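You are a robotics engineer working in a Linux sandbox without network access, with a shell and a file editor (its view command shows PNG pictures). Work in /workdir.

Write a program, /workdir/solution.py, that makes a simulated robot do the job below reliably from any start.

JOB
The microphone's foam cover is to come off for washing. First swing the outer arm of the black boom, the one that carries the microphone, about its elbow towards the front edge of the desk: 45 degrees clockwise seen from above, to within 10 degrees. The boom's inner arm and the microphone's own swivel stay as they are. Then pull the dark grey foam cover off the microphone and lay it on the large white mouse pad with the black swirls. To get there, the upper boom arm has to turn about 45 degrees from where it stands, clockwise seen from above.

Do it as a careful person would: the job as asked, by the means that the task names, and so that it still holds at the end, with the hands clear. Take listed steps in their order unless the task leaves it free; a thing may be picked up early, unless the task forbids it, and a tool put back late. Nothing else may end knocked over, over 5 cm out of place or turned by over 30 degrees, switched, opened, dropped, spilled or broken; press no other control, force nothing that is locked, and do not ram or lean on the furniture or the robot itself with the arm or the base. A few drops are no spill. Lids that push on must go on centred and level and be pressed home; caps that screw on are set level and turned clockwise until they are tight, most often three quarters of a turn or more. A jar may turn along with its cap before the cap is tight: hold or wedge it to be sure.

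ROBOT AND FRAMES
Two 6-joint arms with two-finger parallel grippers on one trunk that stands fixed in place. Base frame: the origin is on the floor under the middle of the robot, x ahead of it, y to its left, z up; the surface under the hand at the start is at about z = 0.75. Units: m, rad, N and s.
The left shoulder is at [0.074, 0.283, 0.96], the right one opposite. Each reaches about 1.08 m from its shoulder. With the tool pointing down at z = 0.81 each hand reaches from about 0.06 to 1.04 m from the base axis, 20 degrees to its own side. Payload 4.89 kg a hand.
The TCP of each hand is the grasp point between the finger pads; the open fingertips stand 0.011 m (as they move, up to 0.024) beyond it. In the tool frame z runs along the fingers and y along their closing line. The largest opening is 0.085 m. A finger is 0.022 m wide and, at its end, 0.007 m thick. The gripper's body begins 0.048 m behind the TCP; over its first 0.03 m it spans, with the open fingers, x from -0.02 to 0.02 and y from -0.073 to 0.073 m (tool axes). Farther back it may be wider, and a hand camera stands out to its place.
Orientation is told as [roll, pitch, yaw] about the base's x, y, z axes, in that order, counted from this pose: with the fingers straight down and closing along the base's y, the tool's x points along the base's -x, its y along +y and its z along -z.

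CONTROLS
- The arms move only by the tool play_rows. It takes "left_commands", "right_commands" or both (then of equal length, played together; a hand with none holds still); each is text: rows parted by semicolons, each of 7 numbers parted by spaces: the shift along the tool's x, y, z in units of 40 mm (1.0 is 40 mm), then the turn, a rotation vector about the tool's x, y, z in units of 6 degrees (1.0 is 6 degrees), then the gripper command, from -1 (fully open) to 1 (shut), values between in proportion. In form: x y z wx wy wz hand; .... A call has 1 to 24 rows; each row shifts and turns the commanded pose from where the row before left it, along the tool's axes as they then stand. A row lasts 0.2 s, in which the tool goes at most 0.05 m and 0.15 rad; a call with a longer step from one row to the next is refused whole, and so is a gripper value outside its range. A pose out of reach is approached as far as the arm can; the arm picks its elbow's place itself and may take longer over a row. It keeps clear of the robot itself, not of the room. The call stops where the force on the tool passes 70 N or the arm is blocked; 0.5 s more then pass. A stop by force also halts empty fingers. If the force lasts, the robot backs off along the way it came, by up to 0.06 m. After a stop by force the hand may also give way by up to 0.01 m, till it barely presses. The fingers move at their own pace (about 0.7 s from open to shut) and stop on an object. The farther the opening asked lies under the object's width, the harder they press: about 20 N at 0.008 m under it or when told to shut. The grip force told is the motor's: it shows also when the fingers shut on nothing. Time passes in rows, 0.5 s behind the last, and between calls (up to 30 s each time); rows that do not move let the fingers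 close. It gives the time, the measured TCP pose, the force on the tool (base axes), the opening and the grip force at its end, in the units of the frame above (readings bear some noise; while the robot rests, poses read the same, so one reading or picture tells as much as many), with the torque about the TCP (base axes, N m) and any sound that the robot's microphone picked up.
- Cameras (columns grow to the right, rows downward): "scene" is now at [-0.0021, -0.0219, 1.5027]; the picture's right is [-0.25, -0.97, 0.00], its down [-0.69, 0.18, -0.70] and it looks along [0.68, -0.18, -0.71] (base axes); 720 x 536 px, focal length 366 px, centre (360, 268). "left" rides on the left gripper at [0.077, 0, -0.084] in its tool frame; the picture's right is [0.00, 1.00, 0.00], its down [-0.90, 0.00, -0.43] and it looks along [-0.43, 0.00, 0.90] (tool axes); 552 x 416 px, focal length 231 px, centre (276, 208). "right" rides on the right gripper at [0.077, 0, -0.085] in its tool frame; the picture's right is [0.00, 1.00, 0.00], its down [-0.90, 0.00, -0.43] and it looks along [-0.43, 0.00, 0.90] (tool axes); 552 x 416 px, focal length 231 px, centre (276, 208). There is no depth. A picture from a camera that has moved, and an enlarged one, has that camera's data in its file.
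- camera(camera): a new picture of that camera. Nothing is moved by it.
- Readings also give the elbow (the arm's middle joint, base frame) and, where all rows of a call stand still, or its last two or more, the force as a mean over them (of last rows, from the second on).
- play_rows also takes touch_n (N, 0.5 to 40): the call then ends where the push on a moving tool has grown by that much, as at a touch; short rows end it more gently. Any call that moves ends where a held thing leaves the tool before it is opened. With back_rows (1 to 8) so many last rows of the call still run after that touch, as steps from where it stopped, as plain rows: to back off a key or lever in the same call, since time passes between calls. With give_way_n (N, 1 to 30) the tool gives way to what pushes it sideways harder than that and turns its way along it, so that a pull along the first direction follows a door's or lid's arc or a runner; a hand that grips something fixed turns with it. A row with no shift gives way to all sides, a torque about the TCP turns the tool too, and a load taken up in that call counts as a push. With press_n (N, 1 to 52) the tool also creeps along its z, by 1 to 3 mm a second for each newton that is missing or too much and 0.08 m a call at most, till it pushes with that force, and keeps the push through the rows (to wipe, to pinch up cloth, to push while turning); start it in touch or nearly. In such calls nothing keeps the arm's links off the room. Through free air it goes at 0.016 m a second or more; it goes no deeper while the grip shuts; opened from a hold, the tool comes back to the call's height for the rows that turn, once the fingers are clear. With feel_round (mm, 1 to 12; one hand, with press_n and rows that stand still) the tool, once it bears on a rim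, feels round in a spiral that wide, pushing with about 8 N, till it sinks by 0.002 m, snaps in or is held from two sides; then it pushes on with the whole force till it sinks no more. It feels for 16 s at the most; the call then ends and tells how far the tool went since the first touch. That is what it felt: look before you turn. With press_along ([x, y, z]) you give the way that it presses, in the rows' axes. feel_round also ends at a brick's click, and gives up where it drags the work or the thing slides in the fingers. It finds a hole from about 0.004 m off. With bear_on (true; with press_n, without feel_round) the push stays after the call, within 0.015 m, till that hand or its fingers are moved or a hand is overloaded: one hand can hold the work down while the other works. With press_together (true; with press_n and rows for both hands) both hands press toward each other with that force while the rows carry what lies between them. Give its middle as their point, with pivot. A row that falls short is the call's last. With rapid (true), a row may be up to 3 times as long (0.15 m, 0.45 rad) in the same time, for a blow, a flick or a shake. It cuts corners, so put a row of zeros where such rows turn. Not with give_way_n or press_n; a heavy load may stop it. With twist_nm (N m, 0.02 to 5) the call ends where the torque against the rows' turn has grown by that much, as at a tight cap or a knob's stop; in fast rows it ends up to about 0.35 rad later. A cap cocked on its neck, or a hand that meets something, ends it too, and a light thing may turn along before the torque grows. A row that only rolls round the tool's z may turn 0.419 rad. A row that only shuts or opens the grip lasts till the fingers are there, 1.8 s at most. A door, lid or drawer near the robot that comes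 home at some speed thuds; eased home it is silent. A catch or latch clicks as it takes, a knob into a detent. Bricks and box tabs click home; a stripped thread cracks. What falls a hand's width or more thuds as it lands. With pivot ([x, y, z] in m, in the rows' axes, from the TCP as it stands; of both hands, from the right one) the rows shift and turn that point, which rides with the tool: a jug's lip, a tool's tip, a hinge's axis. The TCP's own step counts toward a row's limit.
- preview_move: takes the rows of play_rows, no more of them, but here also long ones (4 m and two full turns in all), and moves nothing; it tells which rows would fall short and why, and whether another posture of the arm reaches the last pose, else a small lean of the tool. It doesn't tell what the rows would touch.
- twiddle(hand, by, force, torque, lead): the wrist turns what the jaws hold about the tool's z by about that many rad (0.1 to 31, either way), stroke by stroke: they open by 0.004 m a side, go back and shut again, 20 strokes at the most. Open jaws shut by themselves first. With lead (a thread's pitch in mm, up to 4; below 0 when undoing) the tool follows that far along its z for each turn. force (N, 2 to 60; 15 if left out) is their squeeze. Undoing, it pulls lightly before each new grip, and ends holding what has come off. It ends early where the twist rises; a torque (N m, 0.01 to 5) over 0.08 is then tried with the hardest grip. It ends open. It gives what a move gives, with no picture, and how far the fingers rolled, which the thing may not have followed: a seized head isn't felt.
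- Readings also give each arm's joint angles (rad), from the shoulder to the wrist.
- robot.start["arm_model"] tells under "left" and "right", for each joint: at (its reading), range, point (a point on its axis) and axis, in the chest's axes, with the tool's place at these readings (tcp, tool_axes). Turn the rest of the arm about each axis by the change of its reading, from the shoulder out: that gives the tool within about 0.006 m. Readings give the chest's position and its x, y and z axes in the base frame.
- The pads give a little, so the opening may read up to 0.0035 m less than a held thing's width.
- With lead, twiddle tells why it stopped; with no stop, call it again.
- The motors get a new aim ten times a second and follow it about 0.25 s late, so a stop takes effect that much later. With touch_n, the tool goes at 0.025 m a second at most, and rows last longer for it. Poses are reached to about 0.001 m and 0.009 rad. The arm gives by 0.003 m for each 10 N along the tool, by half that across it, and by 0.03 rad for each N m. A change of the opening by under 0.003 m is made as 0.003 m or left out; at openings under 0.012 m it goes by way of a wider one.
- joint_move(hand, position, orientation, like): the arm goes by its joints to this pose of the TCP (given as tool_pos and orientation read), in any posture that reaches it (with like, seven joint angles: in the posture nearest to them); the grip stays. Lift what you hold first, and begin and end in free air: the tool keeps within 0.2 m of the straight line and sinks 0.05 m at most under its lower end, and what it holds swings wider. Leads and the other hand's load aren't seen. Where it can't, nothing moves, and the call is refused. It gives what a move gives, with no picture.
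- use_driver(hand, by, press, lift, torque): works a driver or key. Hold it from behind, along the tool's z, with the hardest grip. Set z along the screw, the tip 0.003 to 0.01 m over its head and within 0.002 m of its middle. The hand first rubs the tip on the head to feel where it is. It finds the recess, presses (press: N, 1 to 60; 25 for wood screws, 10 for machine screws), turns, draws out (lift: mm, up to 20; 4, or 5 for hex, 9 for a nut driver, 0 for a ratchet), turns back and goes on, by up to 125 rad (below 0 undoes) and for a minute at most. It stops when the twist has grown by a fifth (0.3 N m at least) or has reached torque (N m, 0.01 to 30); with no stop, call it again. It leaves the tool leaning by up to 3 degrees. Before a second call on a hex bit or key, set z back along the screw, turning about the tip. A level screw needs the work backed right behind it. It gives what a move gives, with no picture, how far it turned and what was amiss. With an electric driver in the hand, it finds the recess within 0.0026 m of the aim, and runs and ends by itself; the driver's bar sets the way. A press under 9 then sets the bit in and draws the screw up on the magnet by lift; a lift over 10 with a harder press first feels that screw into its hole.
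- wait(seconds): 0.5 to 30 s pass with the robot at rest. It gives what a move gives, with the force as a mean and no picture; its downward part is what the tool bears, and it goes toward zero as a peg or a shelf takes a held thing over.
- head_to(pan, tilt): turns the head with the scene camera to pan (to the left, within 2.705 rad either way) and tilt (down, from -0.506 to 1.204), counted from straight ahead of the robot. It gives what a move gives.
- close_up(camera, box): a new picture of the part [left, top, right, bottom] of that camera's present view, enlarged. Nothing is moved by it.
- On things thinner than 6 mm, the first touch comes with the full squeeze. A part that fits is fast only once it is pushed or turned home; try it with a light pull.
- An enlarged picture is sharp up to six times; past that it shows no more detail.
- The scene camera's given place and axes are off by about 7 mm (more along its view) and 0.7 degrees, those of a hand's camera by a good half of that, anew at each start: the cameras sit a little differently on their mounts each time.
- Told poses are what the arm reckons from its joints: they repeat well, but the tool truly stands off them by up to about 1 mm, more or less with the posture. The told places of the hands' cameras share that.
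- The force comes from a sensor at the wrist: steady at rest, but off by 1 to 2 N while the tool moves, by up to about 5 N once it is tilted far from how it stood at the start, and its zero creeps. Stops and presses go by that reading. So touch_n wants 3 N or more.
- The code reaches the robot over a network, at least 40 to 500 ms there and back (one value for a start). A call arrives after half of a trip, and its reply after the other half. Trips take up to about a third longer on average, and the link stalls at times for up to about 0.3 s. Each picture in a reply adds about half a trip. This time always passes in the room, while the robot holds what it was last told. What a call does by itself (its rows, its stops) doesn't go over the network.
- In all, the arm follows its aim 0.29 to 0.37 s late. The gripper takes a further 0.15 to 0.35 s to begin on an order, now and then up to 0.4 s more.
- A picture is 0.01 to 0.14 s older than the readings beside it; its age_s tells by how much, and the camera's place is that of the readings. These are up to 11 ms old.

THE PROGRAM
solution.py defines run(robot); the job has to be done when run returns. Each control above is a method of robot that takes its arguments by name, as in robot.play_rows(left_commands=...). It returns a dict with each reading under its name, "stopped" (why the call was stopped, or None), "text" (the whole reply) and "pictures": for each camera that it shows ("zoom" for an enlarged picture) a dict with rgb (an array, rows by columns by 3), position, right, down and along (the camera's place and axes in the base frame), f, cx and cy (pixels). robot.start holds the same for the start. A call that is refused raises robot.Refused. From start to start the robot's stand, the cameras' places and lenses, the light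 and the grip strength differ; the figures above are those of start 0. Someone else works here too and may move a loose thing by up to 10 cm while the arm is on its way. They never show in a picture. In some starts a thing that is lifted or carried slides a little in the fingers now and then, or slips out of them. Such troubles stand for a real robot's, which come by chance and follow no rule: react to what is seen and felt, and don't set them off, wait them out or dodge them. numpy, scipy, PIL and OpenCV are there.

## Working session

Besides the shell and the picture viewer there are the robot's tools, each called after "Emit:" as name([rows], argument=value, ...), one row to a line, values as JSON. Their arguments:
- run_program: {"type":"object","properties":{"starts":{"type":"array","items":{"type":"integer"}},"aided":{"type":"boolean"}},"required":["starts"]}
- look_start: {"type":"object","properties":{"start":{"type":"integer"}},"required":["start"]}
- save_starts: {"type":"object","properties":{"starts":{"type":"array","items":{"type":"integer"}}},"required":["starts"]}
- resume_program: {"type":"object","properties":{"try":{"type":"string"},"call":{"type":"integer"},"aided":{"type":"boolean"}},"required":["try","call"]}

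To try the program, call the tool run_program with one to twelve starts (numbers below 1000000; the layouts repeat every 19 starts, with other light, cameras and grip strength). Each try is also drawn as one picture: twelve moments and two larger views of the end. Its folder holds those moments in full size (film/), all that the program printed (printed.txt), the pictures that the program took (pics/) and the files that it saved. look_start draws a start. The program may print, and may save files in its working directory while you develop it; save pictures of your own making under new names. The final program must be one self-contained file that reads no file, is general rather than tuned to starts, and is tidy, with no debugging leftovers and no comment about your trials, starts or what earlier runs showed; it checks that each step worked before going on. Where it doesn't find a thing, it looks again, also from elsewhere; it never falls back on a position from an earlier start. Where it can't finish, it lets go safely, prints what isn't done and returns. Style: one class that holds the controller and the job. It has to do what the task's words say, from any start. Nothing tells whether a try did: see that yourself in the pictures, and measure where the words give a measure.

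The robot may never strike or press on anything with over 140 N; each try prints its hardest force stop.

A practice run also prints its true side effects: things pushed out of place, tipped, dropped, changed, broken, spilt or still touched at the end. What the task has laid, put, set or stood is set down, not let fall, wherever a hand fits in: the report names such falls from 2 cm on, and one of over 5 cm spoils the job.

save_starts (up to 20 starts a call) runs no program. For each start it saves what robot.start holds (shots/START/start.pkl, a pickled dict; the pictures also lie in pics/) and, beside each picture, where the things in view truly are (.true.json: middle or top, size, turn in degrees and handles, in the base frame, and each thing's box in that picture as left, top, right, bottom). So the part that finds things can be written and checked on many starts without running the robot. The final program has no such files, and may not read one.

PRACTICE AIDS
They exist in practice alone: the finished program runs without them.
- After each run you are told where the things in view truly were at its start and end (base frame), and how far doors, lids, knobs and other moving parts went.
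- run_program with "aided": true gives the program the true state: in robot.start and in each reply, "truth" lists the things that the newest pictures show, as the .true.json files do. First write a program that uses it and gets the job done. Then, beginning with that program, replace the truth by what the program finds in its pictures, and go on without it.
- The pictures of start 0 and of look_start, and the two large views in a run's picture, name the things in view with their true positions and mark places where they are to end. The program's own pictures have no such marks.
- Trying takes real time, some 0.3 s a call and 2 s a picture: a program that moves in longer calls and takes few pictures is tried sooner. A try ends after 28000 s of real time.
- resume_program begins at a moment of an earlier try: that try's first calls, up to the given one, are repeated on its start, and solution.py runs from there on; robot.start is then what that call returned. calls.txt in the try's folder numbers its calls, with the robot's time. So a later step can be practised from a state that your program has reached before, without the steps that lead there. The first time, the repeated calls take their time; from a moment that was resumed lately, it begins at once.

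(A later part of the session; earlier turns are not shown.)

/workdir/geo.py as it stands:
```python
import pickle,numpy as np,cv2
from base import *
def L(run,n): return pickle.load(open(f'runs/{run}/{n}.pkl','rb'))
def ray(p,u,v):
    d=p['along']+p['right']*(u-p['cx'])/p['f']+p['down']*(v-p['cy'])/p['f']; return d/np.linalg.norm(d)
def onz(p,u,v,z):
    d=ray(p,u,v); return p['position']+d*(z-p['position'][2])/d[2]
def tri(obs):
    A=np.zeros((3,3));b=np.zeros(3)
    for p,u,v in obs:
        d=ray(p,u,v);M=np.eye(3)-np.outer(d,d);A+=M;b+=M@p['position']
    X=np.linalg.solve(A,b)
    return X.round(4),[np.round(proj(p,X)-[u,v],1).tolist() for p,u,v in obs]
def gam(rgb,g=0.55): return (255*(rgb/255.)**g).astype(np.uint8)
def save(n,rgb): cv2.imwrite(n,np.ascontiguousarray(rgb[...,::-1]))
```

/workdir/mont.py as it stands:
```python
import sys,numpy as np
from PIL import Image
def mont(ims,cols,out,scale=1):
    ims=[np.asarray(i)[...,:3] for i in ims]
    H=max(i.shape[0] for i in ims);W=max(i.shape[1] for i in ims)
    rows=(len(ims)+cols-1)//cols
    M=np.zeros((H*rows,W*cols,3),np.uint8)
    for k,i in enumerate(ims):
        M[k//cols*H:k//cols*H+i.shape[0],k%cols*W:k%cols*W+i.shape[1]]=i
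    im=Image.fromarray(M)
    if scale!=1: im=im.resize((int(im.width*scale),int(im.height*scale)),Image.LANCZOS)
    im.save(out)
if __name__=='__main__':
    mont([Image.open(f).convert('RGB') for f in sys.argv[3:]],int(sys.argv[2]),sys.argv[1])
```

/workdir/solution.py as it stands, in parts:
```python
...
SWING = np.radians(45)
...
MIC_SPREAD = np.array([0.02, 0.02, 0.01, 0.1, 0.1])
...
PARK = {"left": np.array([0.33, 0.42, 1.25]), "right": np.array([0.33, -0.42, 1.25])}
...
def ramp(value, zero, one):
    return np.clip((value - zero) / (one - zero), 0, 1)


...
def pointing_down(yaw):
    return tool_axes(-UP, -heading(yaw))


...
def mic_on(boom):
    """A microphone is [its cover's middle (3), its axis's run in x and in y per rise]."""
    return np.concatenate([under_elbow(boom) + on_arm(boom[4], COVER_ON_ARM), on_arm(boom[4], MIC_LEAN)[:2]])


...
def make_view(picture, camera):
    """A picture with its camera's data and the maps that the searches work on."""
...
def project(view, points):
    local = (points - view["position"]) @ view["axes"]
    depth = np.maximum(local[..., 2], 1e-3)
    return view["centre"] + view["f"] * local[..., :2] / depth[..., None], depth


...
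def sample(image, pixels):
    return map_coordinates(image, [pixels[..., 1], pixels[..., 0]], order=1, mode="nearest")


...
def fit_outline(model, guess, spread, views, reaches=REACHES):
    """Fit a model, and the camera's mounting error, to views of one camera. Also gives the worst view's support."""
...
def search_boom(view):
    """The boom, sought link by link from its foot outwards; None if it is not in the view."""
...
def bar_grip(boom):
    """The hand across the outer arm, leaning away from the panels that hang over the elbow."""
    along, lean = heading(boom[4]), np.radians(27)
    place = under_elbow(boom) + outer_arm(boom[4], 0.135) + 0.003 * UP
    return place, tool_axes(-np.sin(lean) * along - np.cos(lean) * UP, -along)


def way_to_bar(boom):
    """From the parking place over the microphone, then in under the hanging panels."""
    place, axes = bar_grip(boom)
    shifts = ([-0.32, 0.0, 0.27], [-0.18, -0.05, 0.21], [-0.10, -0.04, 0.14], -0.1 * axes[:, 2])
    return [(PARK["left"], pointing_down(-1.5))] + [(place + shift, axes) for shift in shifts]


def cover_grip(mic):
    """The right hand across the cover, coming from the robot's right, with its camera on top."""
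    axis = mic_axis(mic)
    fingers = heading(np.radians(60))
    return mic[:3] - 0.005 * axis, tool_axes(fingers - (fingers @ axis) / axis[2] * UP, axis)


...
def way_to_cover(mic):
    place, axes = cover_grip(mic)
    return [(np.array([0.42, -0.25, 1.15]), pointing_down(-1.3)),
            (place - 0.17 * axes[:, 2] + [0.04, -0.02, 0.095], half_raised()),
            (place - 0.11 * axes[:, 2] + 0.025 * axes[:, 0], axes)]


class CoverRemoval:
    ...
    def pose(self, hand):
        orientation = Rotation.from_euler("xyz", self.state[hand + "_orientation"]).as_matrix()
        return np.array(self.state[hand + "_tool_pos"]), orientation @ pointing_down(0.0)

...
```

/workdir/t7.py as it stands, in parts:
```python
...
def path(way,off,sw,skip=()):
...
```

Emit:
run_program(starts=[9,10,11,12,13,14])

```text
start 9: the program ran to its end; ended at 106 s after 56 calls; force stops 0; side effects: none; picture: runs/007_start9/film.png
truly, at the start (base frame, m): upper boom arm middle [0.721, 0.152, 0.902], turned to 0.0 degrees (shut 0.0, open 60.0); foam windscreen middle [0.61, -0.075, 1.011], turned -88.0 degrees; mouse pad surface top [0.71, -0.409, 0.754], turned -90.0 degrees; next call key middle [0.593, 0.375, 1.175], slid to -0.0 (shut 0.0, open 0.002); share call key middle [0.583, 0.4, 1.174], slid to -0.0 (shut 0.0, open 0.002); stream volume dial middle [0.643, 0.361, 1.214], turned to 200.0 degrees (shut 0.0, open 270.0); script speed dial middle [0.638, 0.355, 1.245], turned to 200.0 degrees (shut 0.0, open 270.0); alert volume dial middle [0.648, 0.367, 1.183], turned to 200.0 degrees (shut 0.0, open 270.0); fill light dial middle [0.633, 0.349, 1.276], turned to 200.0 degrees (shut 0.0, open 270.0); key light dial middle [0.628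, 0.343, 1.307], turned to 200.0 degrees (shut 0.0, open 270.0); cam on deck key middle [0.699, 0.322, 1.229], slid to -0.0 (shut 0.0, open 0.002); alert deck key middle [0.702, 0.326, 1.206], slid to -0.0 (shut 0.0, open 0.002); key light deck key middle [0.695, 0.317, 1.253], slid to -0.0 (shut 0.0, open 0.002); go live deck key middle [0.706, 0.331, 1.182], slid to -0.0 (shut 0.0, open 0.002); guest deck key middle [0.691, 0.313, 1.277], slid to -0.0 (shut 0.0, open 0.002); starting deck key middle [0.687, 0.308, 1.301], slid to -0.0 (shut 0.0, open 0.002)
truly, at the end (base frame, m): upper boom arm middle [0.643, 0.274, 0.902], turned to 44.6 degrees (shut 0.0, open 60.0); foam windscreen middle [0.627, -0.465, 0.783], turned 133.0 degrees; mouse pad surface top [0.71, -0.409, 0.754], turned -90.0 degrees; join call key middle [0.583, 0.401, 1.218], slid to -0.0 (shut 0.0, open 0.002); mute call key middle [0.583, 0.401, 1.193], slid to -0.0 (shut 0.0, open 0.002); share call key middle [0.583, 0.4, 1.174], slid to -0.0 (shut 0.0, open 0.002); leave call key middle [0.592, 0.376, 1.219], slid to -0.0 (shut 0.0, open 0.002); hand call key middle [0.593, 0.375, 1.194], slid to -0.0 (shut 0.0, open 0.002); next call key middle [0.593, 0.375, 1.175], slid to -0.0 (shut 0.0, open 0.002); fill light dial middle [0.633, 0.349, 1.276], turned to 200.0 degrees (shut 0.0, open 270.0); key light dial middle [0.628, 0.343, 1.307], turned to 200.0 degrees (shut 0.0, open 270.0); script speed dial middle [0.638, 0.355, 1.245], turned to 200.0 degrees (shut 0.0, open 270.0); stream volume dial middle [0.643, 0.361, 1.214], turned to 200.0 degrees (shut 0.0, open 270.0); alert volume dial middle [0.648, 0.367, 1.183], turned to 200.0 degrees (shut 0.0, open 270.0); guest deck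 key middle [0.691, 0.313, 1.277], slid to -0.0 (shut 0.0, open 0.002); starting deck key middle [0.687, 0.308, 1.301], slid to -0.0 (shut 0.0, open 0.002)
truly, parts that move: upper boom arm turns from 0 (shut) to 60 (open) degrees: 0 at the start, 0 to 44.7 on the way, 44.6 at the end; next call key slides from 0 (shut) to 2 (open) mm: -0 at the start, -0 to -0 on the way, -0 at the end; share call key slides from 0 (shut) to 2 (open) mm: -0 at the start, -0 to -0 on the way, -0 at the end; stream volume dial turns from 0 (shut) to 270 (open) degrees: 200 at the start, 200 to 200 on the way, 200 at the end; script speed dial turns from 0 (shut) to 270 (open) degrees: 200 at the start, 200 to 200 on the way, 200 at the end; alert volume dial turns from 0 (shut) to 270 (open) degrees: 200 at the start, 200 to 200 on the way, 200 at the end; fill light dial turns from 0 (shut) to 270 (open) degrees: 200 at the start, 200 to 200 on the way, 200 at the end; key light dial turns from 0 (shut) to 270 (open) degrees: 200 at the start, 200 to 200 on the way, 200 at the end
boom [ 0.6338  0.4928  0.748  -0.7478 -2.1699] [ -42.8 -124.3] 0.82
boom [ 0.6386  0.491   0.7498 -0.7591 -2.2005] [ -43.5 -126.1] 0.82
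boom [ 0.6371  0.4891  0.7494 -0.7475 -2.194 ] [ -42.8 -125.7] 0.82
boom [ 0.6368  0.4886  0.7497 -0.7466 -2.1937] [ -42.8 -125.7] 0.82
boom [ 0.6343  0.4887  0.751  -0.7509 -2.9723] [ -43.  -170.3] 0.85
boom [ 0.6361  0.4884  0.751  -0.7523 -2.9753] [ -43.1 -170.5] 0.82
pad (array([ 0.7 , -0.42]), np.float64(0.0)) [ 0.625 -0.47   0.754]
mic [ 0.4015  0.1867  1.0102 -0.3846  0.2504] 0.59
laid stopped in row 9 (right hand): the force on the tool changed by as much as was asked; the commanded pose now lies on the row's line, as far along as the tool got [ 0.6248 -0.4699  0.7882] [0.0604, 0.0604, 0.0604, 0.0604, 0.0604] 0.06
Done: the boom is swung and the foam cover lies on the mouse pad.

start 10: the program ran to its end; ended at 55 s after 32 calls; force stops 0; side effects: none; picture: runs/007_start10/film.png
truly, at the start (base frame, m): upper boom arm middle [0.721, 0.202, 0.902], turned to 0.0 degrees (shut 0.0, open 60.0); foam windscreen middle [0.61, -0.026, 1.011], turned -88.0 degrees; mouse pad surface top [0.71, -0.359, 0.754], turned -90.0 degrees; next call key middle [0.593, 0.425, 1.175], slid to -0.0 (shut 0.0, open 0.002); share call key middle [0.584, 0.45, 1.174], slid to -0.0 (shut 0.0, open 0.002); stream volume dial middle [0.643, 0.411, 1.214], turned to 200.0 degrees (shut 0.0, open 270.0); script speed dial middle [0.638, 0.405, 1.245], turned to 200.0 degrees (shut 0.0, open 270.0); fill light dial middle [0.633, 0.399, 1.276], turned to 200.0 degrees (shut 0.0, open 270.0); key light dial middle [0.628, 0.393, 1.307], turned to 200.0 degrees (shut 0.0, open 270.0); cam on deck key middle [0.699, 0.372, 1.229], slid to -0.0 (shut 0.0, open 0.002); alert deck key middle [0.702, 0.376, 1.206], slid to -0.0 (shut 0.0, open 0.002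); key light deck key middle [0.695, 0.367, 1.253], slid to -0.0 (shut 0.0, open 0.002); go live deck key middle [0.706, 0.381, 1.182], slid to -0.0 (shut 0.0, open 0.002); guest deck key middle [0.691, 0.363, 1.277], slid to -0.0 (shut 0.0, open 0.002); starting deck key middle [0.687, 0.358, 1.301], slid to -0.0 (shut 0.0, open 0.002); cam off deck key middle [0.718, 0.357, 1.23], slid to -0.0 (shut 0.0, open 0.002)
truly, at the end (base frame, m): upper boom arm middle [0.644, 0.323, 0.902], turned to 44.3 degrees (shut 0.0, open 60.0); foam windscreen middle [0.406, 0.238, 1.011], turned -132.0 degrees; mouse pad surface top [0.71, -0.359, 0.754], turned -90.0 degrees; join call key middle [0.583, 0.451, 1.218], slid to -0.0 (shut 0.0, open 0.002); mute call key middle [0.583, 0.451, 1.193], slid to -0.0 (shut 0.0, open 0.002); leave call key middle [0.592, 0.426, 1.219], slid to -0.0 (shut 0.0, open 0.002); share call key middle [0.584, 0.45, 1.174], slid to -0.0 (shut 0.0, open 0.002); hand call key middle [0.593, 0.425, 1.194], slid to -0.0 (shut 0.0, open 0.002); next call key middle [0.593, 0.425, 1.175], slid to -0.0 (shut 0.0, open 0.002); key light dial middle [0.628, 0.393, 1.307], turned to 200.0 degrees (shut 0.0, open 270.0); fill light dial middle [0.633, 0.399, 1.276], turned to 200.0 degrees (shut 0.0, open 270.0); script speed dial middle [0.638, 0.405, 1.245], turned to 200.0 degrees (shut 0.0, open 270.0); stream volume dial middle [0.643, 0.411, 1.214], turned to 200.0 degrees (shut 0.0, open 270.0); alert volume dial middle [0.648, 0.417, 1.183], turned to 200.0 degrees (shut 0.0, open 270.0); starting deck key middle [0.687, 0.358, 1.301], slid to -0.0 (shut 0.0, open 0.002); guest deck key middle [0.691, 0.363, 1.277], slid to -0.0 (shut 0.0,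 open 0.002)
truly, parts that move: upper boom arm turns from 0 (shut) to 60 (open) degrees: 0 at the start, 0 to 44.3 on the way, 44.3 at the end; next call key slides from 0 (shut) to 2 (open) mm: -0 at the start, -0 to -0 on the way, -0 at the end; share call key slides from 0 (shut) to 2 (open) mm: -0 at the start, -0 to -0 on the way, -0 at the end; stream volume dial turns from 0 (shut) to 270 (open) degrees: 200 at the start, 200 to 200 on the way, 200 at the end; script speed dial turns from 0 (shut) to 270 (open) degrees: 200 at the start, 200 to 200 on the way, 200 at the end; fill light dial turns from 0 (shut) to 270 (open) degrees: 200 at the start, 200 to 200 on the way, 200 at the end; key light dial turns from 0 (shut) to 270 (open) degrees: 200 at the start, 200 to 200 on the way, 200 at the end; cam on deck key slides from 0 (shut) to 2 (open) mm: -0 at the start, -0 to -0 on the way, -0 at the end
boom [ 0.6411  0.5479  0.7495 -0.7501 -2.1906] [ -43.  -125.5] 0.83
boom [ 0.6396  0.5396  0.7479 -0.753  -2.1987] [ -43.1 -126. ] 0.82
boom [ 0.6399  0.5392  0.7469 -0.7492 -2.1976] [ -42.9 -125.9] 0.82
boom [ 0.6402  0.5392  0.7465 -0.7489 -2.1968] [ -42.9 -125.9] 0.81
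boom [ 0.6367  0.5333  0.7469 -0.7524 -2.9712] [ -43.1 -170.2] 0.89
boom [ 0.6373  0.5331  0.7471 -0.7481 -2.968 ] [ -42.9 -170.1] 0.82
Stopped: the left hand did not reach its place (out of reach). Not done: swing the boom's outer arm; lay the foam cover on the mouse pad.

start 11: the program ran to its end; ended at 102 s after 56 calls; force stops 0; side effects: none; picture: runs/007_start11/film.png
truly, at the start (base frame, m): upper boom arm middle [0.721, 0.152, 0.902], turned to 0.0 degrees (shut 0.0, open 60.0); foam windscreen middle [0.61, -0.076, 1.011], turned -88.0 degrees; mouse pad surface top [0.71, -0.409, 0.754], turned -90.0 degrees; mute call key middle [0.583, 0.401, 1.193], slid to -0.0 (shut 0.0, open 0.002); join call key middle [0.583, 0.401, 1.218], slid to -0.0 (shut 0.0, open 0.002); share call key middle [0.584, 0.4, 1.174], slid to -0.0 (shut 0.0, open 0.002); hand call key middle [0.593, 0.375, 1.194], slid to -0.0 (shut 0.0, open 0.002); leave call key middle [0.592, 0.376, 1.219], slid to -0.0 (shut 0.0, open 0.002); next call key middle [0.593, 0.375, 1.175], slid to -0.0 (shut 0.0, open 0.002); stream volume dial middle [0.643, 0.361, 1.214], turned to 200.0 degrees (shut 0.0, open 270.0); alert volume dial middle [0.648, 0.367, 1.183], turned to 200.0 degrees (shut 0.0, open 270.0); script speed dial middle [0.638, 0.355, 1.245], turned to 200.0 degrees (shut 0.0, open 270.0); fill light dial middle [0.633, 0.349, 1.276], turned to 200.0 degrees (shut 0.0, open 270.0); key light dial middle [0.628, 0.343, 1.307], turned to 200.0 degrees (shut 0.0, open 270.0); alert deck key middle [0.702, 0.326, 1.206], slid to -0.0 (shut 0.0, open 0.002); go live deck key middle [0.706, 0.331, 1.182], slid to -0.0 (shut 0.0, open 0.002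)
truly, at the end (base frame, m): upper boom arm middle [0.644, 0.274, 0.902], turned to 44.5 degrees (shut 0.0, open 60.0); foam windscreen middle [0.612, -0.466, 0.783], turned 132.0 degrees; mouse pad surface top [0.71, -0.409, 0.754], turned -90.0 degrees; join call key middle [0.583, 0.401, 1.218], slid to -0.0 (shut 0.0, open 0.002); mute call key middle [0.583, 0.401, 1.193], slid to -0.0 (shut 0.0, open 0.002); share call key middle [0.584, 0.4, 1.174], slid to -0.0 (shut 0.0, open 0.002); leave call key middle [0.592, 0.376, 1.219], slid to -0.0 (shut 0.0, open 0.002); hand call key middle [0.593, 0.375, 1.194], slid to -0.0 (shut 0.0, open 0.002); next call key middle [0.593, 0.375, 1.175], slid to -0.0 (shut 0.0, open 0.002); fill light dial middle [0.633, 0.349, 1.276], turned to 200.0 degrees (shut 0.0, open 270.0); key light dial middle [0.628, 0.343, 1.307], turned to 200.0 degrees (shut 0.0, open 270.0); script speed dial middle [0.638, 0.355, 1.245], turned to 200.0 degrees (shut 0.0, open 270.0); stream volume dial middle [0.643, 0.361, 1.214], turned to 200.0 degrees (shut 0.0, open 270.0); alert volume dial middle [0.648, 0.367, 1.183], turned to 200.0 degrees (shut 0.0, open 270.0); guest deck key middle [0.691, 0.313, 1.277], slid to -0.0 (shut 0.0, open 0.002); starting deck key middle [0.687, 0.308, 1.301], slid to -0.0 (shut 0.0, open 0.002)
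truly, parts that move: upper boom arm turns from 0 (shut) to 60 (open) degrees: 0 at the start, 0 to 44.6 on the way, 44.5 at the end; mute call key slides from 0 (shut) to 2 (open) mm: -0 at the start, -0 to -0 on the way, -0 at the end; join call key slides from 0 (shut) to 2 (open) mm: -0 at the start, -0 to -0 on the way, -0 at the end; share call key slides from 0 (shut) to 2 (open) mm: -0 at the start, -0 to -0 on the way, -0 at the end; hand call key slides from 0 (shut) to 2 (open) mm: -0 at the start, -0 to -0 on the way, -0 at the end; leave call key slides from 0 (shut) to 2 (open) mm: -0 at the start, -0 to -0 on the way, -0 at the end; next call key slides from 0 (shut) to 2 (open) mm: -0 at the start, -0 to -0 on the way, -0 at the end; stream volume dial turns from 0 (shut) to 270 (open) degrees: 200 at the start, 200 to 200 on the way, 200 at the end
boom [ 0.6479  0.4957  0.7488 -0.7471 -2.1814] [ -42.8 -125. ] 0.81
boom [ 0.6374  0.4909  0.7489 -0.7583 -2.2037] [ -43.4 -126.3] 0.82
boom [ 0.6368  0.4898  0.7479 -0.7499 -2.1969] [ -43.  -125.9] 0.81
boom [ 0.6356  0.4887  0.7491 -0.7481 -2.1946] [ -42.9 -125.7] 0.81
boom [ 0.631   0.4896  0.7472 -0.7566 -2.9827] [ -43.4 -170.9] 0.87
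boom [ 0.6309  0.4901  0.747  -0.7469 -2.9726] [ -42.8 -170.3] 0.82
pad (array([ 0.685, -0.425]), np.float64(-0.05235987755982989)) [ 0.61  -0.47   0.754]
mic [ 0.405   0.1881  1.0105 -0.3814  0.2653] 0.6
laid stopped in row 10 (right hand): the force on the tool changed by as much as was asked; the commanded pose now lies on the row's line, as far along as the tool got [ 0.6092 -0.4705  0.784 ] [0.0601, 0.0601, 0.0601, 0.0601, 0.0601] 0.0601
Done: the boom is swung and the foam cover lies on the mouse pad.

start 12: the program ran to its end; ended at 107 s after 56 calls; force stops 0; side effects: none; picture: runs/007_start12/film.png
truly, at the start (base frame, m): upper boom arm middle [0.721, 0.152, 0.902], turned to 0.0 degrees (shut 0.0, open 60.0); foam windscreen middle [0.61, -0.076, 1.011], turned -88.0 degrees; mouse pad surface top [0.71, -0.409, 0.754], turned -90.0 degrees; mute call key middle [0.583, 0.401, 1.193], slid to -0.0 (shut 0.0, open 0.002); share call key middle [0.584, 0.4, 1.174], slid to -0.0 (shut 0.0, open 0.002); hand call key middle [0.593, 0.375, 1.194], slid to -0.0 (shut 0.0, open 0.002); leave call key middle [0.592, 0.376, 1.219], slid to -0.0 (shut 0.0, open 0.002); next call key middle [0.593, 0.375, 1.175], slid to -0.0 (shut 0.0, open 0.002); stream volume dial middle [0.643, 0.361, 1.214], turned to 200.0 degrees (shut 0.0, open 270.0); script speed dial middle [0.638, 0.355, 1.245], turned to 200.0 degrees (shut 0.0, open 270.0); alert volume dial middle [0.648, 0.367, 1.183], turned to 200.0 degrees (shut 0.0, open 270.0); fill light dial middle [0.633, 0.349, 1.276], turned to 200.0 degrees (shut 0.0, open 270.0); key light dial middle [0.628, 0.343, 1.307], turned to 200.0 degrees (shut 0.0, open 270.0); cam on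 deck key middle [0.699, 0.322, 1.229], slid to -0.0 (shut 0.0, open 0.002); alert deck key middle [0.702, 0.326, 1.206], slid to -0.0 (shut 0.0, open 0.002); key light deck key middle [0.695, 0.317, 1.253], slid to -0.0 (shut 0.0, open 0.002)
truly, at the end (base frame, m): upper boom arm middle [0.644, 0.274, 0.902], turned to 44.6 degrees (shut 0.0, open 60.0); foam windscreen middle [0.637, -0.457, 0.783], turned 132.0 degrees; mouse pad surface top [0.71, -0.409, 0.754], turned -90.0 degrees; join call key middle [0.583, 0.401, 1.218], slid to -0.0 (shut 0.0, open 0.002); mute call key middle [0.583, 0.401, 1.193], slid to -0.0 (shut 0.0, open 0.002); share call key middle [0.584, 0.4, 1.174], slid to -0.0 (shut 0.0, open 0.002); leave call key middle [0.592, 0.376, 1.219], slid to -0.0 (shut 0.0, open 0.002); hand call key middle [0.593, 0.375, 1.194], slid to -0.0 (shut 0.0, open 0.002); next call key middle [0.593, 0.375, 1.175], slid to -0.0 (shut 0.0, open 0.002); fill light dial middle [0.633, 0.349, 1.276], turned to 200.0 degrees (shut 0.0, open 270.0); key light dial middle [0.628, 0.343, 1.307], turned to 200.0 degrees (shut 0.0, open 270.0); script speed dial middle [0.638, 0.355, 1.245], turned to 200.0 degrees (shut 0.0, open 270.0); stream volume dial middle [0.643, 0.361, 1.214], turned to 200.0 degrees (shut 0.0, open 270.0); alert volume dial middle [0.648, 0.367, 1.183], turned to 200.0 degrees (shut 0.0, open 270.0); guest deck key middle [0.691, 0.313, 1.277], slid to -0.0 (shut 0.0, open 0.002); starting deck key middle [0.687, 0.308, 1.301], slid to -0.0 (shut 0.0, open 0.002)
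truly, parts that move: upper boom arm turns from 0 (shut) to 60 (open) degrees: 0 at the start, 0 to 44.8 on the way, 44.6 at the end; mute call key slides from 0 (shut) to 2 (open) mm: -0 at the start, -0 to -0 on the way, -0 at the end; share call key slides from 0 (shut) to 2 (open) mm: -0 at the start, -0 to -0 on the way, -0 at the end; hand call key slides from 0 (shut) to 2 (open) mm: -0 at the start, -0 to -0 on the way, -0 at the end; leave call key slides from 0 (shut) to 2 (open) mm: -0 at the start, -0 to -0 on the way, -0 at the end; next call key slides from 0 (shut) to 2 (open) mm: -0 at the start, -0 to -0 on the way, -0 at the end; stream volume dial turns from 0 (shut) to 270 (open) degrees: 200 at the start, 200 to 200 on the way, 200 at the end; script speed dial turns from 0 (shut) to 270 (open) degrees: 200 at the start, 200 to 200 on the way, 200 at the end
boom [ 0.6379  0.4922  0.7484 -0.7589 -2.1942] [ -43.5 -125.7] 0.82
boom [ 0.6372  0.4893  0.7478 -0.7529 -2.1968] [ -43.1 -125.9] 0.83
boom [ 0.6374  0.4891  0.7473 -0.7514 -2.1991] [ -43.1 -126. ] 0.82
boom [ 0.6376  0.4892  0.747  -0.7514 -2.1996] [ -43. -126.] 0.83
boom [ 0.6368  0.4854  0.7479 -0.7524 -2.9799] [ -43.1 -170.7] 0.89
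boom [ 0.6369  0.4847  0.7481 -0.7526 -2.9814] [ -43.1 -170.8] 0.83
pad (array([ 0.705, -0.41 ]), np.float64(0.0)) [ 0.635 -0.46   0.754]
mic [ 0.4039  0.1878  1.0112 -0.3915  0.254 ] 0.63
laid stopped in row 9 (right hand): the force on the tool changed by as much as was asked; the commanded pose now lies on the row's line, as far along as the tool got [ 0.6352 -0.4608  0.7879] [0.06, 0.06, 0.06, 0.06, 0.06] 0.06
Done: the boom is swung and the foam cover lies on the mouse pad.

start 13: the program ran to its end; ended at 120 s after 56 calls; force stops 0; side effects: none; picture: runs/007_start13/film.png
truly, at the start (base frame, m): upper boom arm middle [0.721, 0.152, 0.902], turned to 0.0 degrees (shut 0.0, open 60.0); foam windscreen middle [0.61, -0.076, 1.011], turned -88.0 degrees; mouse pad surface top [0.71, -0.409, 0.754], turned -90.0 degrees; leave call key middle [0.592, 0.376, 1.219], slid to -0.0 (shut 0.0, open 0.002); hand call key middle [0.593, 0.375, 1.194], slid to -0.0 (shut 0.0, open 0.002); join call key middle [0.583, 0.401, 1.218], slid to -0.0 (shut 0.0, open 0.002); next call key middle [0.593, 0.375, 1.175], slid to -0.0 (shut 0.0, open 0.002); mute call key middle [0.583, 0.401, 1.193], slid to -0.0 (shut 0.0, open 0.002); share call key middle [0.584, 0.4, 1.174], slid to -0.0 (shut 0.0, open 0.002); alert volume dial middle [0.648, 0.367, 1.183], turned to 200.0 degrees (shut 0.0, open 270.0); starting deck key middle [0.687, 0.308, 1.301], slid to -0.0 (shut 0.0, open 0.002); guest deck key middle [0.691, 0.313, 1.277], slid to -0.0 (shut 0.0, open 0.002); chat deck key middle [0.707, 0.293, 1.301], slid to -0.0 (shut 0.0, open 0.002); desk deck key middle [0.711, 0.298, 1.277], slid to -0.0 (shut 0.0, open 0.002); fill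 light deck key middle [0.714, 0.302, 1.253], slid to -0.0 (shut 0.0, open 0.002); game deck key middle [0.726, 0.278, 1.301], slid to -0.0 (shut 0.0, open 0.002)
truly, at the end (base frame, m): upper boom arm middle [0.644, 0.271, 0.902], turned to 43.7 degrees (shut 0.0, open 60.0); foam windscreen middle [0.638, -0.464, 0.783], turned 132.0 degrees; mouse pad surface top [0.71, -0.409, 0.754], turned -90.0 degrees; join call key middle [0.583, 0.401, 1.218], slid to -0.0 (shut 0.0, open 0.002); mute call key middle [0.583, 0.401, 1.193], slid to -0.0 (shut 0.0, open 0.002); share call key middle [0.584, 0.4, 1.174], slid to -0.0 (shut 0.0, open 0.002); leave call key middle [0.592, 0.376, 1.219], slid to -0.0 (shut 0.0, open 0.002); hand call key middle [0.593, 0.375, 1.194], slid to -0.0 (shut 0.0, open 0.002); next call key middle [0.593, 0.375, 1.175], slid to -0.0 (shut 0.0, open 0.002); fill light dial middle [0.633, 0.349, 1.276], turned to 200.0 degrees (shut 0.0, open 270.0); key light dial middle [0.628, 0.343, 1.307], turned to 200.0 degrees (shut 0.0, open 270.0); script speed dial middle [0.638, 0.355, 1.245], turned to 200.0 degrees (shut 0.0, open 270.0); stream volume dial middle [0.643, 0.361, 1.214], turned to 200.0 degrees (shut 0.0, open 270.0); alert volume dial middle [0.648, 0.367, 1.183], turned to 200.0 degrees (shut 0.0, open 270.0); guest deck key middle [0.691, 0.313, 1.277], slid to -0.0 (shut 0.0, open 0.002); starting deck key middle [0.687, 0.308, 1.301], slid to -0.0 (shut 0.0, open 0.002)
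truly, parts that move: upper boom arm turns from 0 (shut) to 60 (open) degrees: 0 at the start, 0 to 44.2 on the way, 43.7 at the end; leave call key slides from 0 (shut) to 2 (open) mm: -0 at the start, -0 to -0 on the way, -0 at the end; hand call key slides from 0 (shut) to 2 (open) mm: -0 at the start, -0 to -0 on the way, -0 at the end; join call key slides from 0 (shut) to 2 (open) mm: -0 at the start, -0 to -0 on the way, -0 at the end; next call key slides from 0 (shut) to 2 (open) mm: -0 at the start, -0 to -0 on the way, -0 at the end; mute call key slides from 0 (shut) to 2 (open) mm: -0 at the start, -0 to -0 on the way, -0 at the end; share call key slides from 0 (shut) to 2 (open) mm: -0 at the start, -0 to -0 on the way, -0 at the end; alert volume dial turns from 0 (shut) to 270 (open) degrees: 200 at the start, 200 to 200 on the way, 200 at the end
boom [ 0.6343  0.488   0.7473 -0.7434 -2.1782] [ -42.6 -124.8] 0.83
boom [ 0.6382  0.4897  0.7489 -0.7526 -2.2002] [ -43.1 -126.1] 0.82
boom [ 0.6372  0.4888  0.7498 -0.7507 -2.1979] [ -43.  -125.9] 0.82
boom [ 0.6372  0.4887  0.7493 -0.7489 -2.197 ] [ -42.9 -125.9] 0.82
boom [ 0.6351  0.4927  0.75   -0.7457 -2.9631] [ -42.7 -169.8] 0.85
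boom [ 0.6382  0.4934  0.7501 -0.754  -2.9728] [ -43.2 -170.3] 0.86
pad (array([ 0.705, -0.42 ]), np.float64(0.0)) [ 0.635 -0.47   0.754]
mic [ 0.4069  0.1838  1.0112 -0.3876  0.2535] 0.6
laid stopped in row 9 (right hand): the force on the tool changed by as much as was asked; the commanded pose now lies on the row's line, as far along as the tool got [ 0.636  -0.4701  0.7885] [0.0601, 0.0601, 0.0601, 0.0601, 0.0601] 0.0601
Done: the boom is swung and the foam cover lies on the mouse pad.

start 14: the program ran to its end; ended at 109 s after 56 calls; force stops 0; side effects: none; picture: runs/007_start14/film.png
truly, at the start (base frame, m): upper boom arm middle [0.721, 0.152, 0.902], turned to 0.0 degrees (shut 0.0, open 60.0); foam windscreen middle [0.61, -0.075, 1.011], turned -88.0 degrees; mouse pad surface top [0.71, -0.409, 0.754], turned -90.0 degrees; hand call key middle [0.593, 0.375, 1.194], slid to -0.0 (shut 0.0, open 0.002); next call key middle [0.593, 0.375, 1.175], slid to -0.0 (shut 0.0, open 0.002); mute call key middle [0.583, 0.401, 1.193], slid to -0.0 (shut 0.0, open 0.002); share call key middle [0.583, 0.4, 1.174], slid to -0.0 (shut 0.0, open 0.002); script speed dial middle [0.638, 0.355, 1.245], turned to 200.0 degrees (shut 0.0, open 270.0); fill light dial middle [0.633, 0.349, 1.276], turned to 200.0 degrees (shut 0.0, open 270.0); key light dial middle [0.628, 0.343, 1.307], turned to 200.0 degrees (shut 0.0, open 270.0); key light deck key middle [0.695, 0.317, 1.253], slid to -0.0 (shut 0.0, open 0.002); cam on deck key middle [0.699, 0.322, 1.229], slid to -0.0 (shut 0.0, open 0.002); guest deck key middle [0.691, 0.313, 1.277], slid to -0.0 (shut 0.0, open 0.002); alert deck key middle [0.702, 0.326, 1.206], slid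 to -0.0 (shut 0.0, open 0.002); starting deck key middle [0.687, 0.308, 1.301], slid to -0.0 (shut 0.0, open 0.002); go live deck key middle [0.706, 0.331, 1.182], slid to -0.0 (shut 0.0, open 0.002)
truly, at the end (base frame, m): upper boom arm middle [0.644, 0.275, 0.902], turned to 44.9 degrees (shut 0.0, open 60.0); foam windscreen middle [0.632, -0.462, 0.783], turned 132.0 degrees; mouse pad surface top [0.71, -0.409, 0.754], turned -90.0 degrees; join call key middle [0.583, 0.401, 1.218], slid to -0.0 (shut 0.0, open 0.002); mute call key middle [0.583, 0.401, 1.193], slid to -0.0 (shut 0.0, open 0.002); share call key middle [0.583, 0.4, 1.174], slid to -0.0 (shut 0.0, open 0.002); leave call key middle [0.592, 0.376, 1.219], slid to -0.0 (shut 0.0, open 0.002); hand call key middle [0.593, 0.375, 1.194], slid to -0.0 (shut 0.0, open 0.002); next call key middle [0.593, 0.375, 1.175], slid to -0.0 (shut 0.0, open 0.002); fill light dial middle [0.633, 0.349, 1.276], turned to 200.0 degrees (shut 0.0, open 270.0); key light dial middle [0.628, 0.343, 1.307], turned to 200.0 degrees (shut 0.0, open 270.0); script speed dial middle [0.638, 0.355, 1.245], turned to 200.0 degrees (shut 0.0, open 270.0); stream volume dial middle [0.643, 0.361, 1.214], turned to 200.0 degrees (shut 0.0, open 270.0); alert volume dial middle [0.648, 0.367, 1.183], turned to 200.0 degrees (shut 0.0, open 270.0); guest deck key middle [0.691, 0.313, 1.277], slid to -0.0 (shut 0.0, open 0.002); starting deck key middle [0.687, 0.308, 1.301], slid to -0.0 (shut 0.0, open 0.002)
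truly, parts that move: upper boom arm turns from 0 (shut) to 60 (open) degrees: 0 at the start, 0 to 45 on the way, 44.9 at the end; hand call key slides from 0 (shut) to 2 (open) mm: -0 at the start, -0 to -0 on the way, -0 at the end; next call key slides from 0 (shut) to 2 (open) mm: -0 at the start, -0 to -0 on the way, -0 at the end; mute call key slides from 0 (shut) to 2 (open) mm: -0 at the start, -0 to -0 on the way, -0 at the end; share call key slides from 0 (shut) to 2 (open) mm: -0 at the start, -0 to -0 on the way, -0 at the end; script speed dial turns from 0 (shut) to 270 (open) degrees: 200 at the start, 200 to 200 on the way, 200 at the end; fill light dial turns from 0 (shut) to 270 (open) degrees: 200 at the start, 200 to 200 on the way, 200 at the end; key light dial turns from 0 (shut) to 270 (open) degrees: 200 at the start, 200 to 200 on the way, 200 at the end
boom [ 0.6364  0.4924  0.7476 -0.7456 -2.1756] [ -42.7 -124.7] 0.82
boom [ 0.6359  0.4905  0.7483 -0.7529 -2.1964] [ -43.1 -125.8] 0.84
boom [ 0.6353  0.4894  0.7475 -0.7449 -2.1926] [ -42.7 -125.6] 0.82
boom [ 0.6359  0.49    0.7468 -0.7461 -2.1953] [ -42.7 -125.8] 0.82
boom [ 0.6326  0.4896  0.7476 -0.7457 -2.974 ] [ -42.7 -170.4] 0.87
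boom [ 0.6348  0.4895  0.7476 -0.7529 -2.9829] [ -43.1 -170.9] 0.84
pad (array([ 0.7 , -0.42]), np.float64(0.0)) [ 0.635 -0.47   0.754]
mic [ 0.4035  0.1906  1.0107 -0.377   0.2581] 0.59
laid stopped in row 10 (right hand): the force on the tool changed by as much as was asked; the commanded pose now lies on the row's line, as far along as the tool got [ 0.6342 -0.4706  0.7838] [0.0601, 0.0601, 0.0601, 0.0588, 0.0588] 0.0585
Done: the boom is swung and the foam cover lies on the mouse pad.
```

```bash
cd /workdir && tail -14 runs/007_start10/calls.txt | tr '\n' ';'; echo; sed -n 19,36p runs/007_start9/calls.txt | tr '\n' ';'
```

```text
19 31.9 s play_rows;20 36.7 s play_rows;21 39.2 s play_rows;22 40.5 s play_rows;23 40.5 s camera;24 42.0 s play_rows;25 42.0 s camera;26 43.2 s play_rows;27 44.6 s play_rows;28 46.3 s play_rows;29 47.2 s play_rows;30 50.8 s play_rows;31 54.5 s play_rows;32 55.4 s play_rows;
19 32.6 s play_rows;20 37.6 s play_rows;21 39.5 s play_rows;22 40.9 s play_rows;23 40.9 s camera;24 42.5 s play_rows;25 42.6 s camera;26 43.8 s play_rows;27 45.3 s play_rows;28 47.1 s play_rows;29 50.8 s play_rows;30 54.5 s play_rows;31 55.6 s head_to;32 55.6 s camera;33 59.7 s play_rows;34 62.3 s play_rows;35 62.4 s camera;36 64.8 s play_rows;
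```

View /workdir/runs/007_start10/film.png

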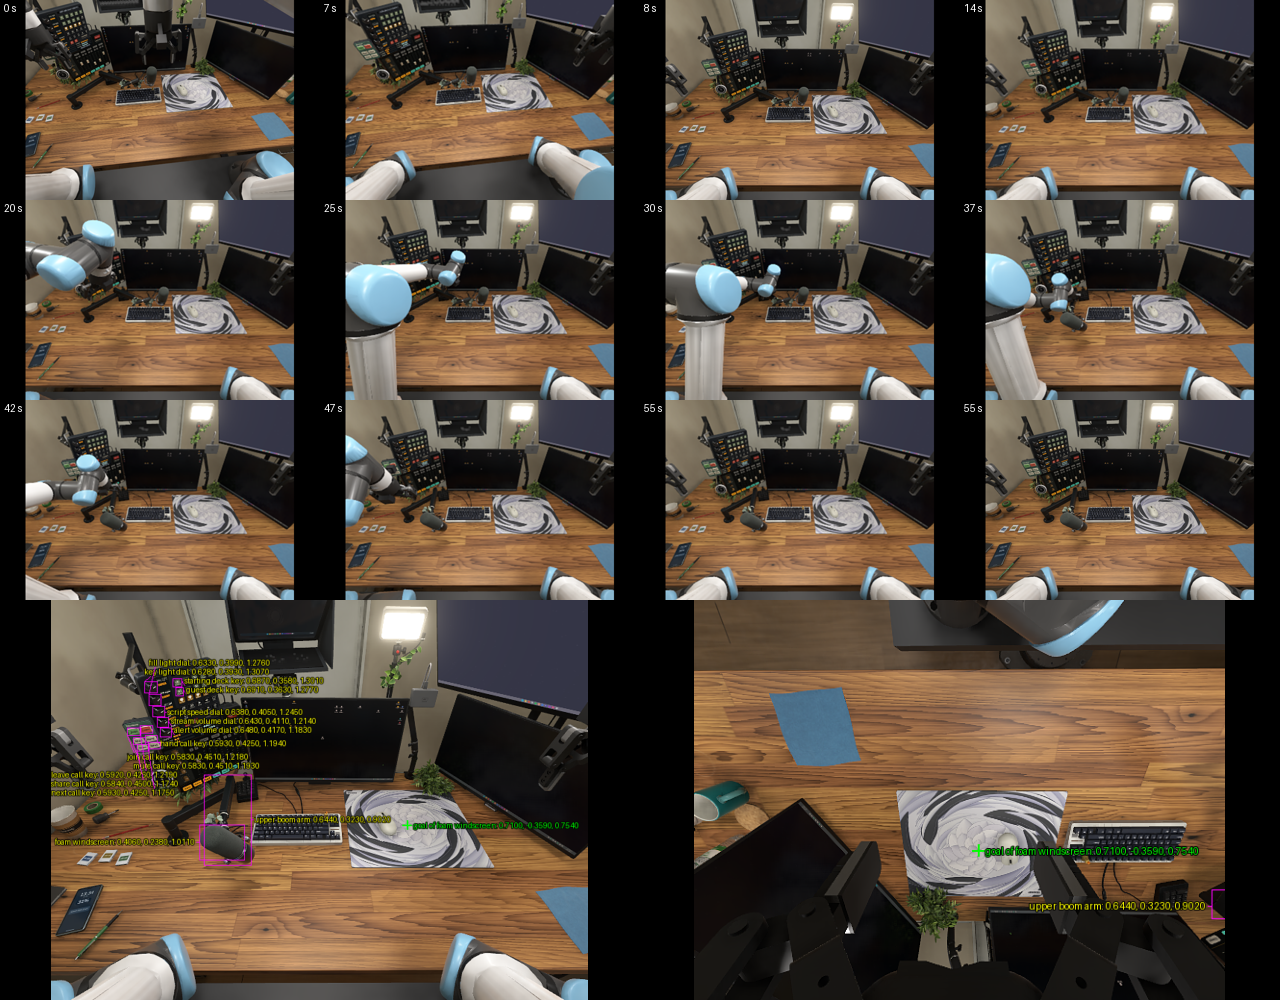

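```bash
cd /workdir && cat > ik.py <<'EOF'
import pickle,numpy as np
from scipy.spatial.transform import Rotation as Rot
S0=pickle.load(open('/workdir/shots/0/start.pkl','rb')); AM=S0['arm_model']
class Arm:
    def __init__(s,h):
        m=AM[h]; J=m['joints']; s.q0=np.array([j['at'] for j in J]); s.rng=np.array([j['range'] for j in J]); s.P=np.array([j['point'] for j in J])+[0,0,.96]; s.A=np.array([j['axis'] for j in J],float)
        s.A/=np.linalg.norm(s.A,axis=1,keepdims=True); s.p=np.array(m['tcp'])+[0,0,.96]; s.R=np.diag([-1.,1,-1]); s.q=s.q0.copy(); s.free=[i for i in range(len(J)) if s.rng[i,1]-s.rng[i,0]>.01]
    def fk(s,q):
        R=np.eye(3);t=np.zeros(3);ax=[];pt=[]
        for P,A,d in zip(s.P,s.A,q-s.q0):
            ax.append(R@A);pt.append(R@P+t); Q=Rot.from_rotvec(A*d).as_matrix(); t=t+R@(P-Q@P); R=R@Q
        return R@s.p+t,R@s.R,np.array(ax),np.array(pt)
    def to(s,p,R):
        for _ in range(30):
            p0,R0,ax,pt=s.fk(s.q); e=np.r_[p-p0,Rot.from_matrix(R@R0.T).as_rotvec()]
            if np.abs(e).max()<1e-4: break
            J=np.vstack([np.cross(ax,p0-pt).T,ax.T])[:,s.free]; s.q[s.free]+=J.T@np.linalg.solve(J@J.T+1e-5*np.eye(6),e)
        return np.abs(e).max()
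    def go(s,pose,n=8):
        p,R=s.fk(s.q)[:2]; rv=Rot.from_matrix(pose[1]@R.T).as_rotvec(); worst=(9,0); err=0
        for t in np.arange(1,n+1)/n:
            err=max(err,s.to(p+(pose[0]-p)*t,Rot.from_rotvec(rv*t).as_matrix()@R))
            m=np.minimum(s.q-s.rng[:,0],s.rng[:,1]-s.q)[s.free]
            if m.min()<worst[0]: worst=(m.min(),s.free[m.argmin()]+1)
        return '%.2f/J%d'%worst+('' if err<1e-3 else '!ERR')
EOF
python3 -c "
from ik import *
print({k:(v if k!='joints' else [j['range'] for j in v]) for k,v in AM['left'].items()})" 
cat > t9.py <<'EOF'
from ik import *
from solution import *
np.set_printoptions(suppress=True,precision=2,linewidth=170)
for off in [(0,0),(-.05,.05),(-.05,.1)]:
    b=np.array([.685+off[0],.438+off[1],.75,np.radians(-42.7),np.radians(-125.7)]); g=b-[0,0,0,0,SWING]
    A=Arm('left'); A.go((PARK['left'],pointing_down(0)))
    print(off,[A.go(p) for p in way_to_bar(b)+[bar_grip(b),bar_grip(g)]],[A.go(p) for p in way_to_bar(g)[::-1][:4]],A.q,A.go(way_to_bar(g)[0]))
    A=Arm('right'); A.go((PARK['right'],pointing_down(0))); m=mic_on(g); p,R=cover_grip(m)
    print('   right',[A.go(p) for p in way_to_cover(m)+[(p,R),(p+.14*R[:,0],R)]],A.q)
EOF
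python3 t9.py
```

```text
{'at': [-0.10489, -0.13073, 0.0, 1.531, 1.40098, 1.5708, -0.10489], 'range': [[-2.96706, 2.96706], [-1.65806, 1.95477], [0.0, 0.0], [0.03491, 2.86234], [-1.15192, 4.76475], [-2.96706, 2.96706], [-3.05433, 3.05433]], 'point': [[0.06, 0.42, 0.0], [0.0744, 0.2828, 0.0], [0.0744, 0.2828, 0.0], [0.0056, 0.4072, 0.4214], [0.3898, 0.4477, 0.4879], [0.4031, 0.3214, 0.4879], [0.5026, 0.3318, 0.3879]], 'axis': [[0.0, 0.0, -1.0], [-0.1047, 0.9945, 0.0], [0.0, 0.0, 0.0], [-0.1047, 0.9945, 0.0], [0.1047, -0.9945, 0.0], [0.9945, 0.1047, 0.0006], [-0.0006, -0.0001, 1.0]], 'slides': [False, False, False, False, False, False, False], 'tcp': [0.5027, 0.3319, 0.2459], 'tool_axes': [[-1.0, 0.0, -0.0006], [0.0, 1.0, 0.0001], [0.0006, 0.0001, -1.0]]}Traceback (most recent call last):
  File "/workdir/t9.py", line 6, in <module>
    A=Arm('left'); A.go((PARK['left'],pointing_down(0)))
  File "/workdir/ik.py", line 6, in __init__
    m=AM[h]; J=m['joints']; s.q0=np.array([j['at'] for j in J]); s.rng=np.array([j['range'] for j in J]); s.P=np.array([j['point'] for j in J])+[0,0,.96]; s.A=np.array([j['axis'] for j in J],float)
               ~^^^^^^^^^^
KeyError: 'joints'
```

```bash
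cd /workdir && python3 - <<'EOF'
s=open('ik.py').read()
s=s.replace("J=m['joints']; s.q0=np.array([j['at'] for j in J]); s.rng=np.array([j['range'] for j in J]); s.P=np.array([j['point'] for j in J])+[0,0,.96]; s.A=np.array([j['axis'] for j in J],float)","J=m['at']; s.q0=np.array(J); s.rng=np.array(m['range']); s.P=np.array(m['point'])+[0,0,.96]; s.A=np.array(m['axis'])")
s=s.replace("s.A/=np.linalg.norm(s.A,axis=1,keepdims=True)","s.A/=np.linalg.norm(s.A,axis=1,keepdims=True)+1e-12")
open('ik.py','w').write(s)
EOF
python3 t9.py
```

```text
(0, 0) ['1.03/J7', '0.93/J6', '0.93/J6', '0.93/J6', '0.94/J6', '0.94/J6', '0.16/J7'] ['0.16/J7', '0.19/J7', '0.26/J7', '0.28/J7'] [-0.52 -0.54  0.    1.67  1.13  1.57 -2.02] 0.42/J7
   right ['1.07/J4', '0.63/J4', '0.31/J5', '0.33/J5', '0.36/J7'] [0.74 0.43 0.   2.04 4.   1.26 2.7 ]
(-0.05, 0.05) ['1.03/J7', '0.93/J6', '0.93/J6', '0.93/J6', '0.94/J6', '0.95/J6', '0.09/J7'] ['0.09/J7', '0.11/J7', '0.18/J7', '0.13/J7'] [-0.52 -0.54  0.    1.67  1.13  1.57 -2.02] 0.28/J7
   right ['1.07/J4', '0.56/J7', '0.33/J5', '0.35/J5', '0.35/J7'] [0.9  0.47 0.   1.97 3.97 1.42 2.7 ]
(-0.05, 0.1) ['1.03/J7', '0.94/J6', '0.94/J6', '0.94/J6', '0.95/J6', '0.96/J6', '0.00/J7'] ['0.00/J7', '0.02/J7', '0.08/J7', '-0.08/J7'] [-0.52 -0.54  0.    1.67  1.13  1.57 -2.02] 0.09/J7
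   right ['1.07/J4', '0.47/J7', '0.35/J7', '0.35/J7', '0.35/J7'] [0.96 0.55 0.   1.82 3.91 1.48 2.71]
```

```bash
cd /workdir && cat > rp.py <<'EOF'
import json,glob,os,numpy as np
from PIL import Image
def pics(run,cam=None):
    out=[]
    for f in sorted(glob.glob(f'/workdir/runs/{run}/pics/*.json')):
        n=os.path.basename(f)[:-5]
        if n.startswith('000') or 'true' in n or (cam and not n.endswith(cam)): continue
        p={k:(np.array(v) if isinstance(v,list) else v) for k,v in json.load(open(f)).items()}; p['rgb']=np.array(Image.open(f[:-5]+'.png').convert('RGB')); p['name']=n; p['cam']=n.split('_')[1]; out.append(p)
    return out
EOF
cat > t10.py <<'EOF'
from solution import *
from rp import pics
from geo import gam
from mont import mont
def colours(view):
    r,g,b=cv2.GaussianBlur(view['rgb'],(0,0),1.3).transpose(2,0,1); s=r+g+b+10
    return np.dstack([np.log(s),(r-b)/s,(2*g-r-b)/s])
def colour_at(view,place):
    pts=place+0.012*np.stack(np.meshgrid(*[np.linspace(-1,1,5)]*3),-1).reshape(-1,3)
    px,_=project(view,pts); c=colours(view)
    return np.array([np.median(sample(c[...,k],px)) for k in range(3)])
def like(view,ref):
    l,w,t=(colours(view)-ref).transpose(2,0,1)
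    return ramp(abs(l+.1),.9,.6)*ramp(w,-.04,-.02)*ramp(w,.11,.07)*ramp(t,-.03,-.015)*ramp(t,.05,.03)
ims=[]
for s in (9,11,12):
    S=[make_view(p,'scene') for p in pics(f'007_start{s}','scene')]; R=[make_view(p,'right') for p in pics(f'007_start{s}','right')]
    b=search_boom(S[1]); ref=colour_at(S[1],mic_on(b)[:3]); m,_=fit_outline(mic_parts,mic_on(b),MIC_SPREAD,R[:1]); rr=colour_at(R[0],m[:3]); print(ref,rr)
    for v,r in ((S[2],ref),(R[1],rr),(R[-1],rr)):
        im=gam(v['rgb'].clip(0,255),.7).astype(np.float32); a=like(v,r)[...,None]; im=im*(1-a)+a*np.array([255,0,255]); ims.append(cv2.resize(im.astype(np.uint8),(500,375)))
mont(ims,3,'pics/m1.png')
EOF
python3 t10.py
```

```text
[5.336174   0.01143234 0.05135535] [5.255064   0.0087695  0.03990203]
[5.3992724e+00 3.2927287e-03 3.9485026e-02] [5.1695275e+00 4.1015551e-04 4.9486179e-02]
[5.1503234  0.0423523  0.03229352] [ 5.2249126  -0.03286496  0.05358228]
```

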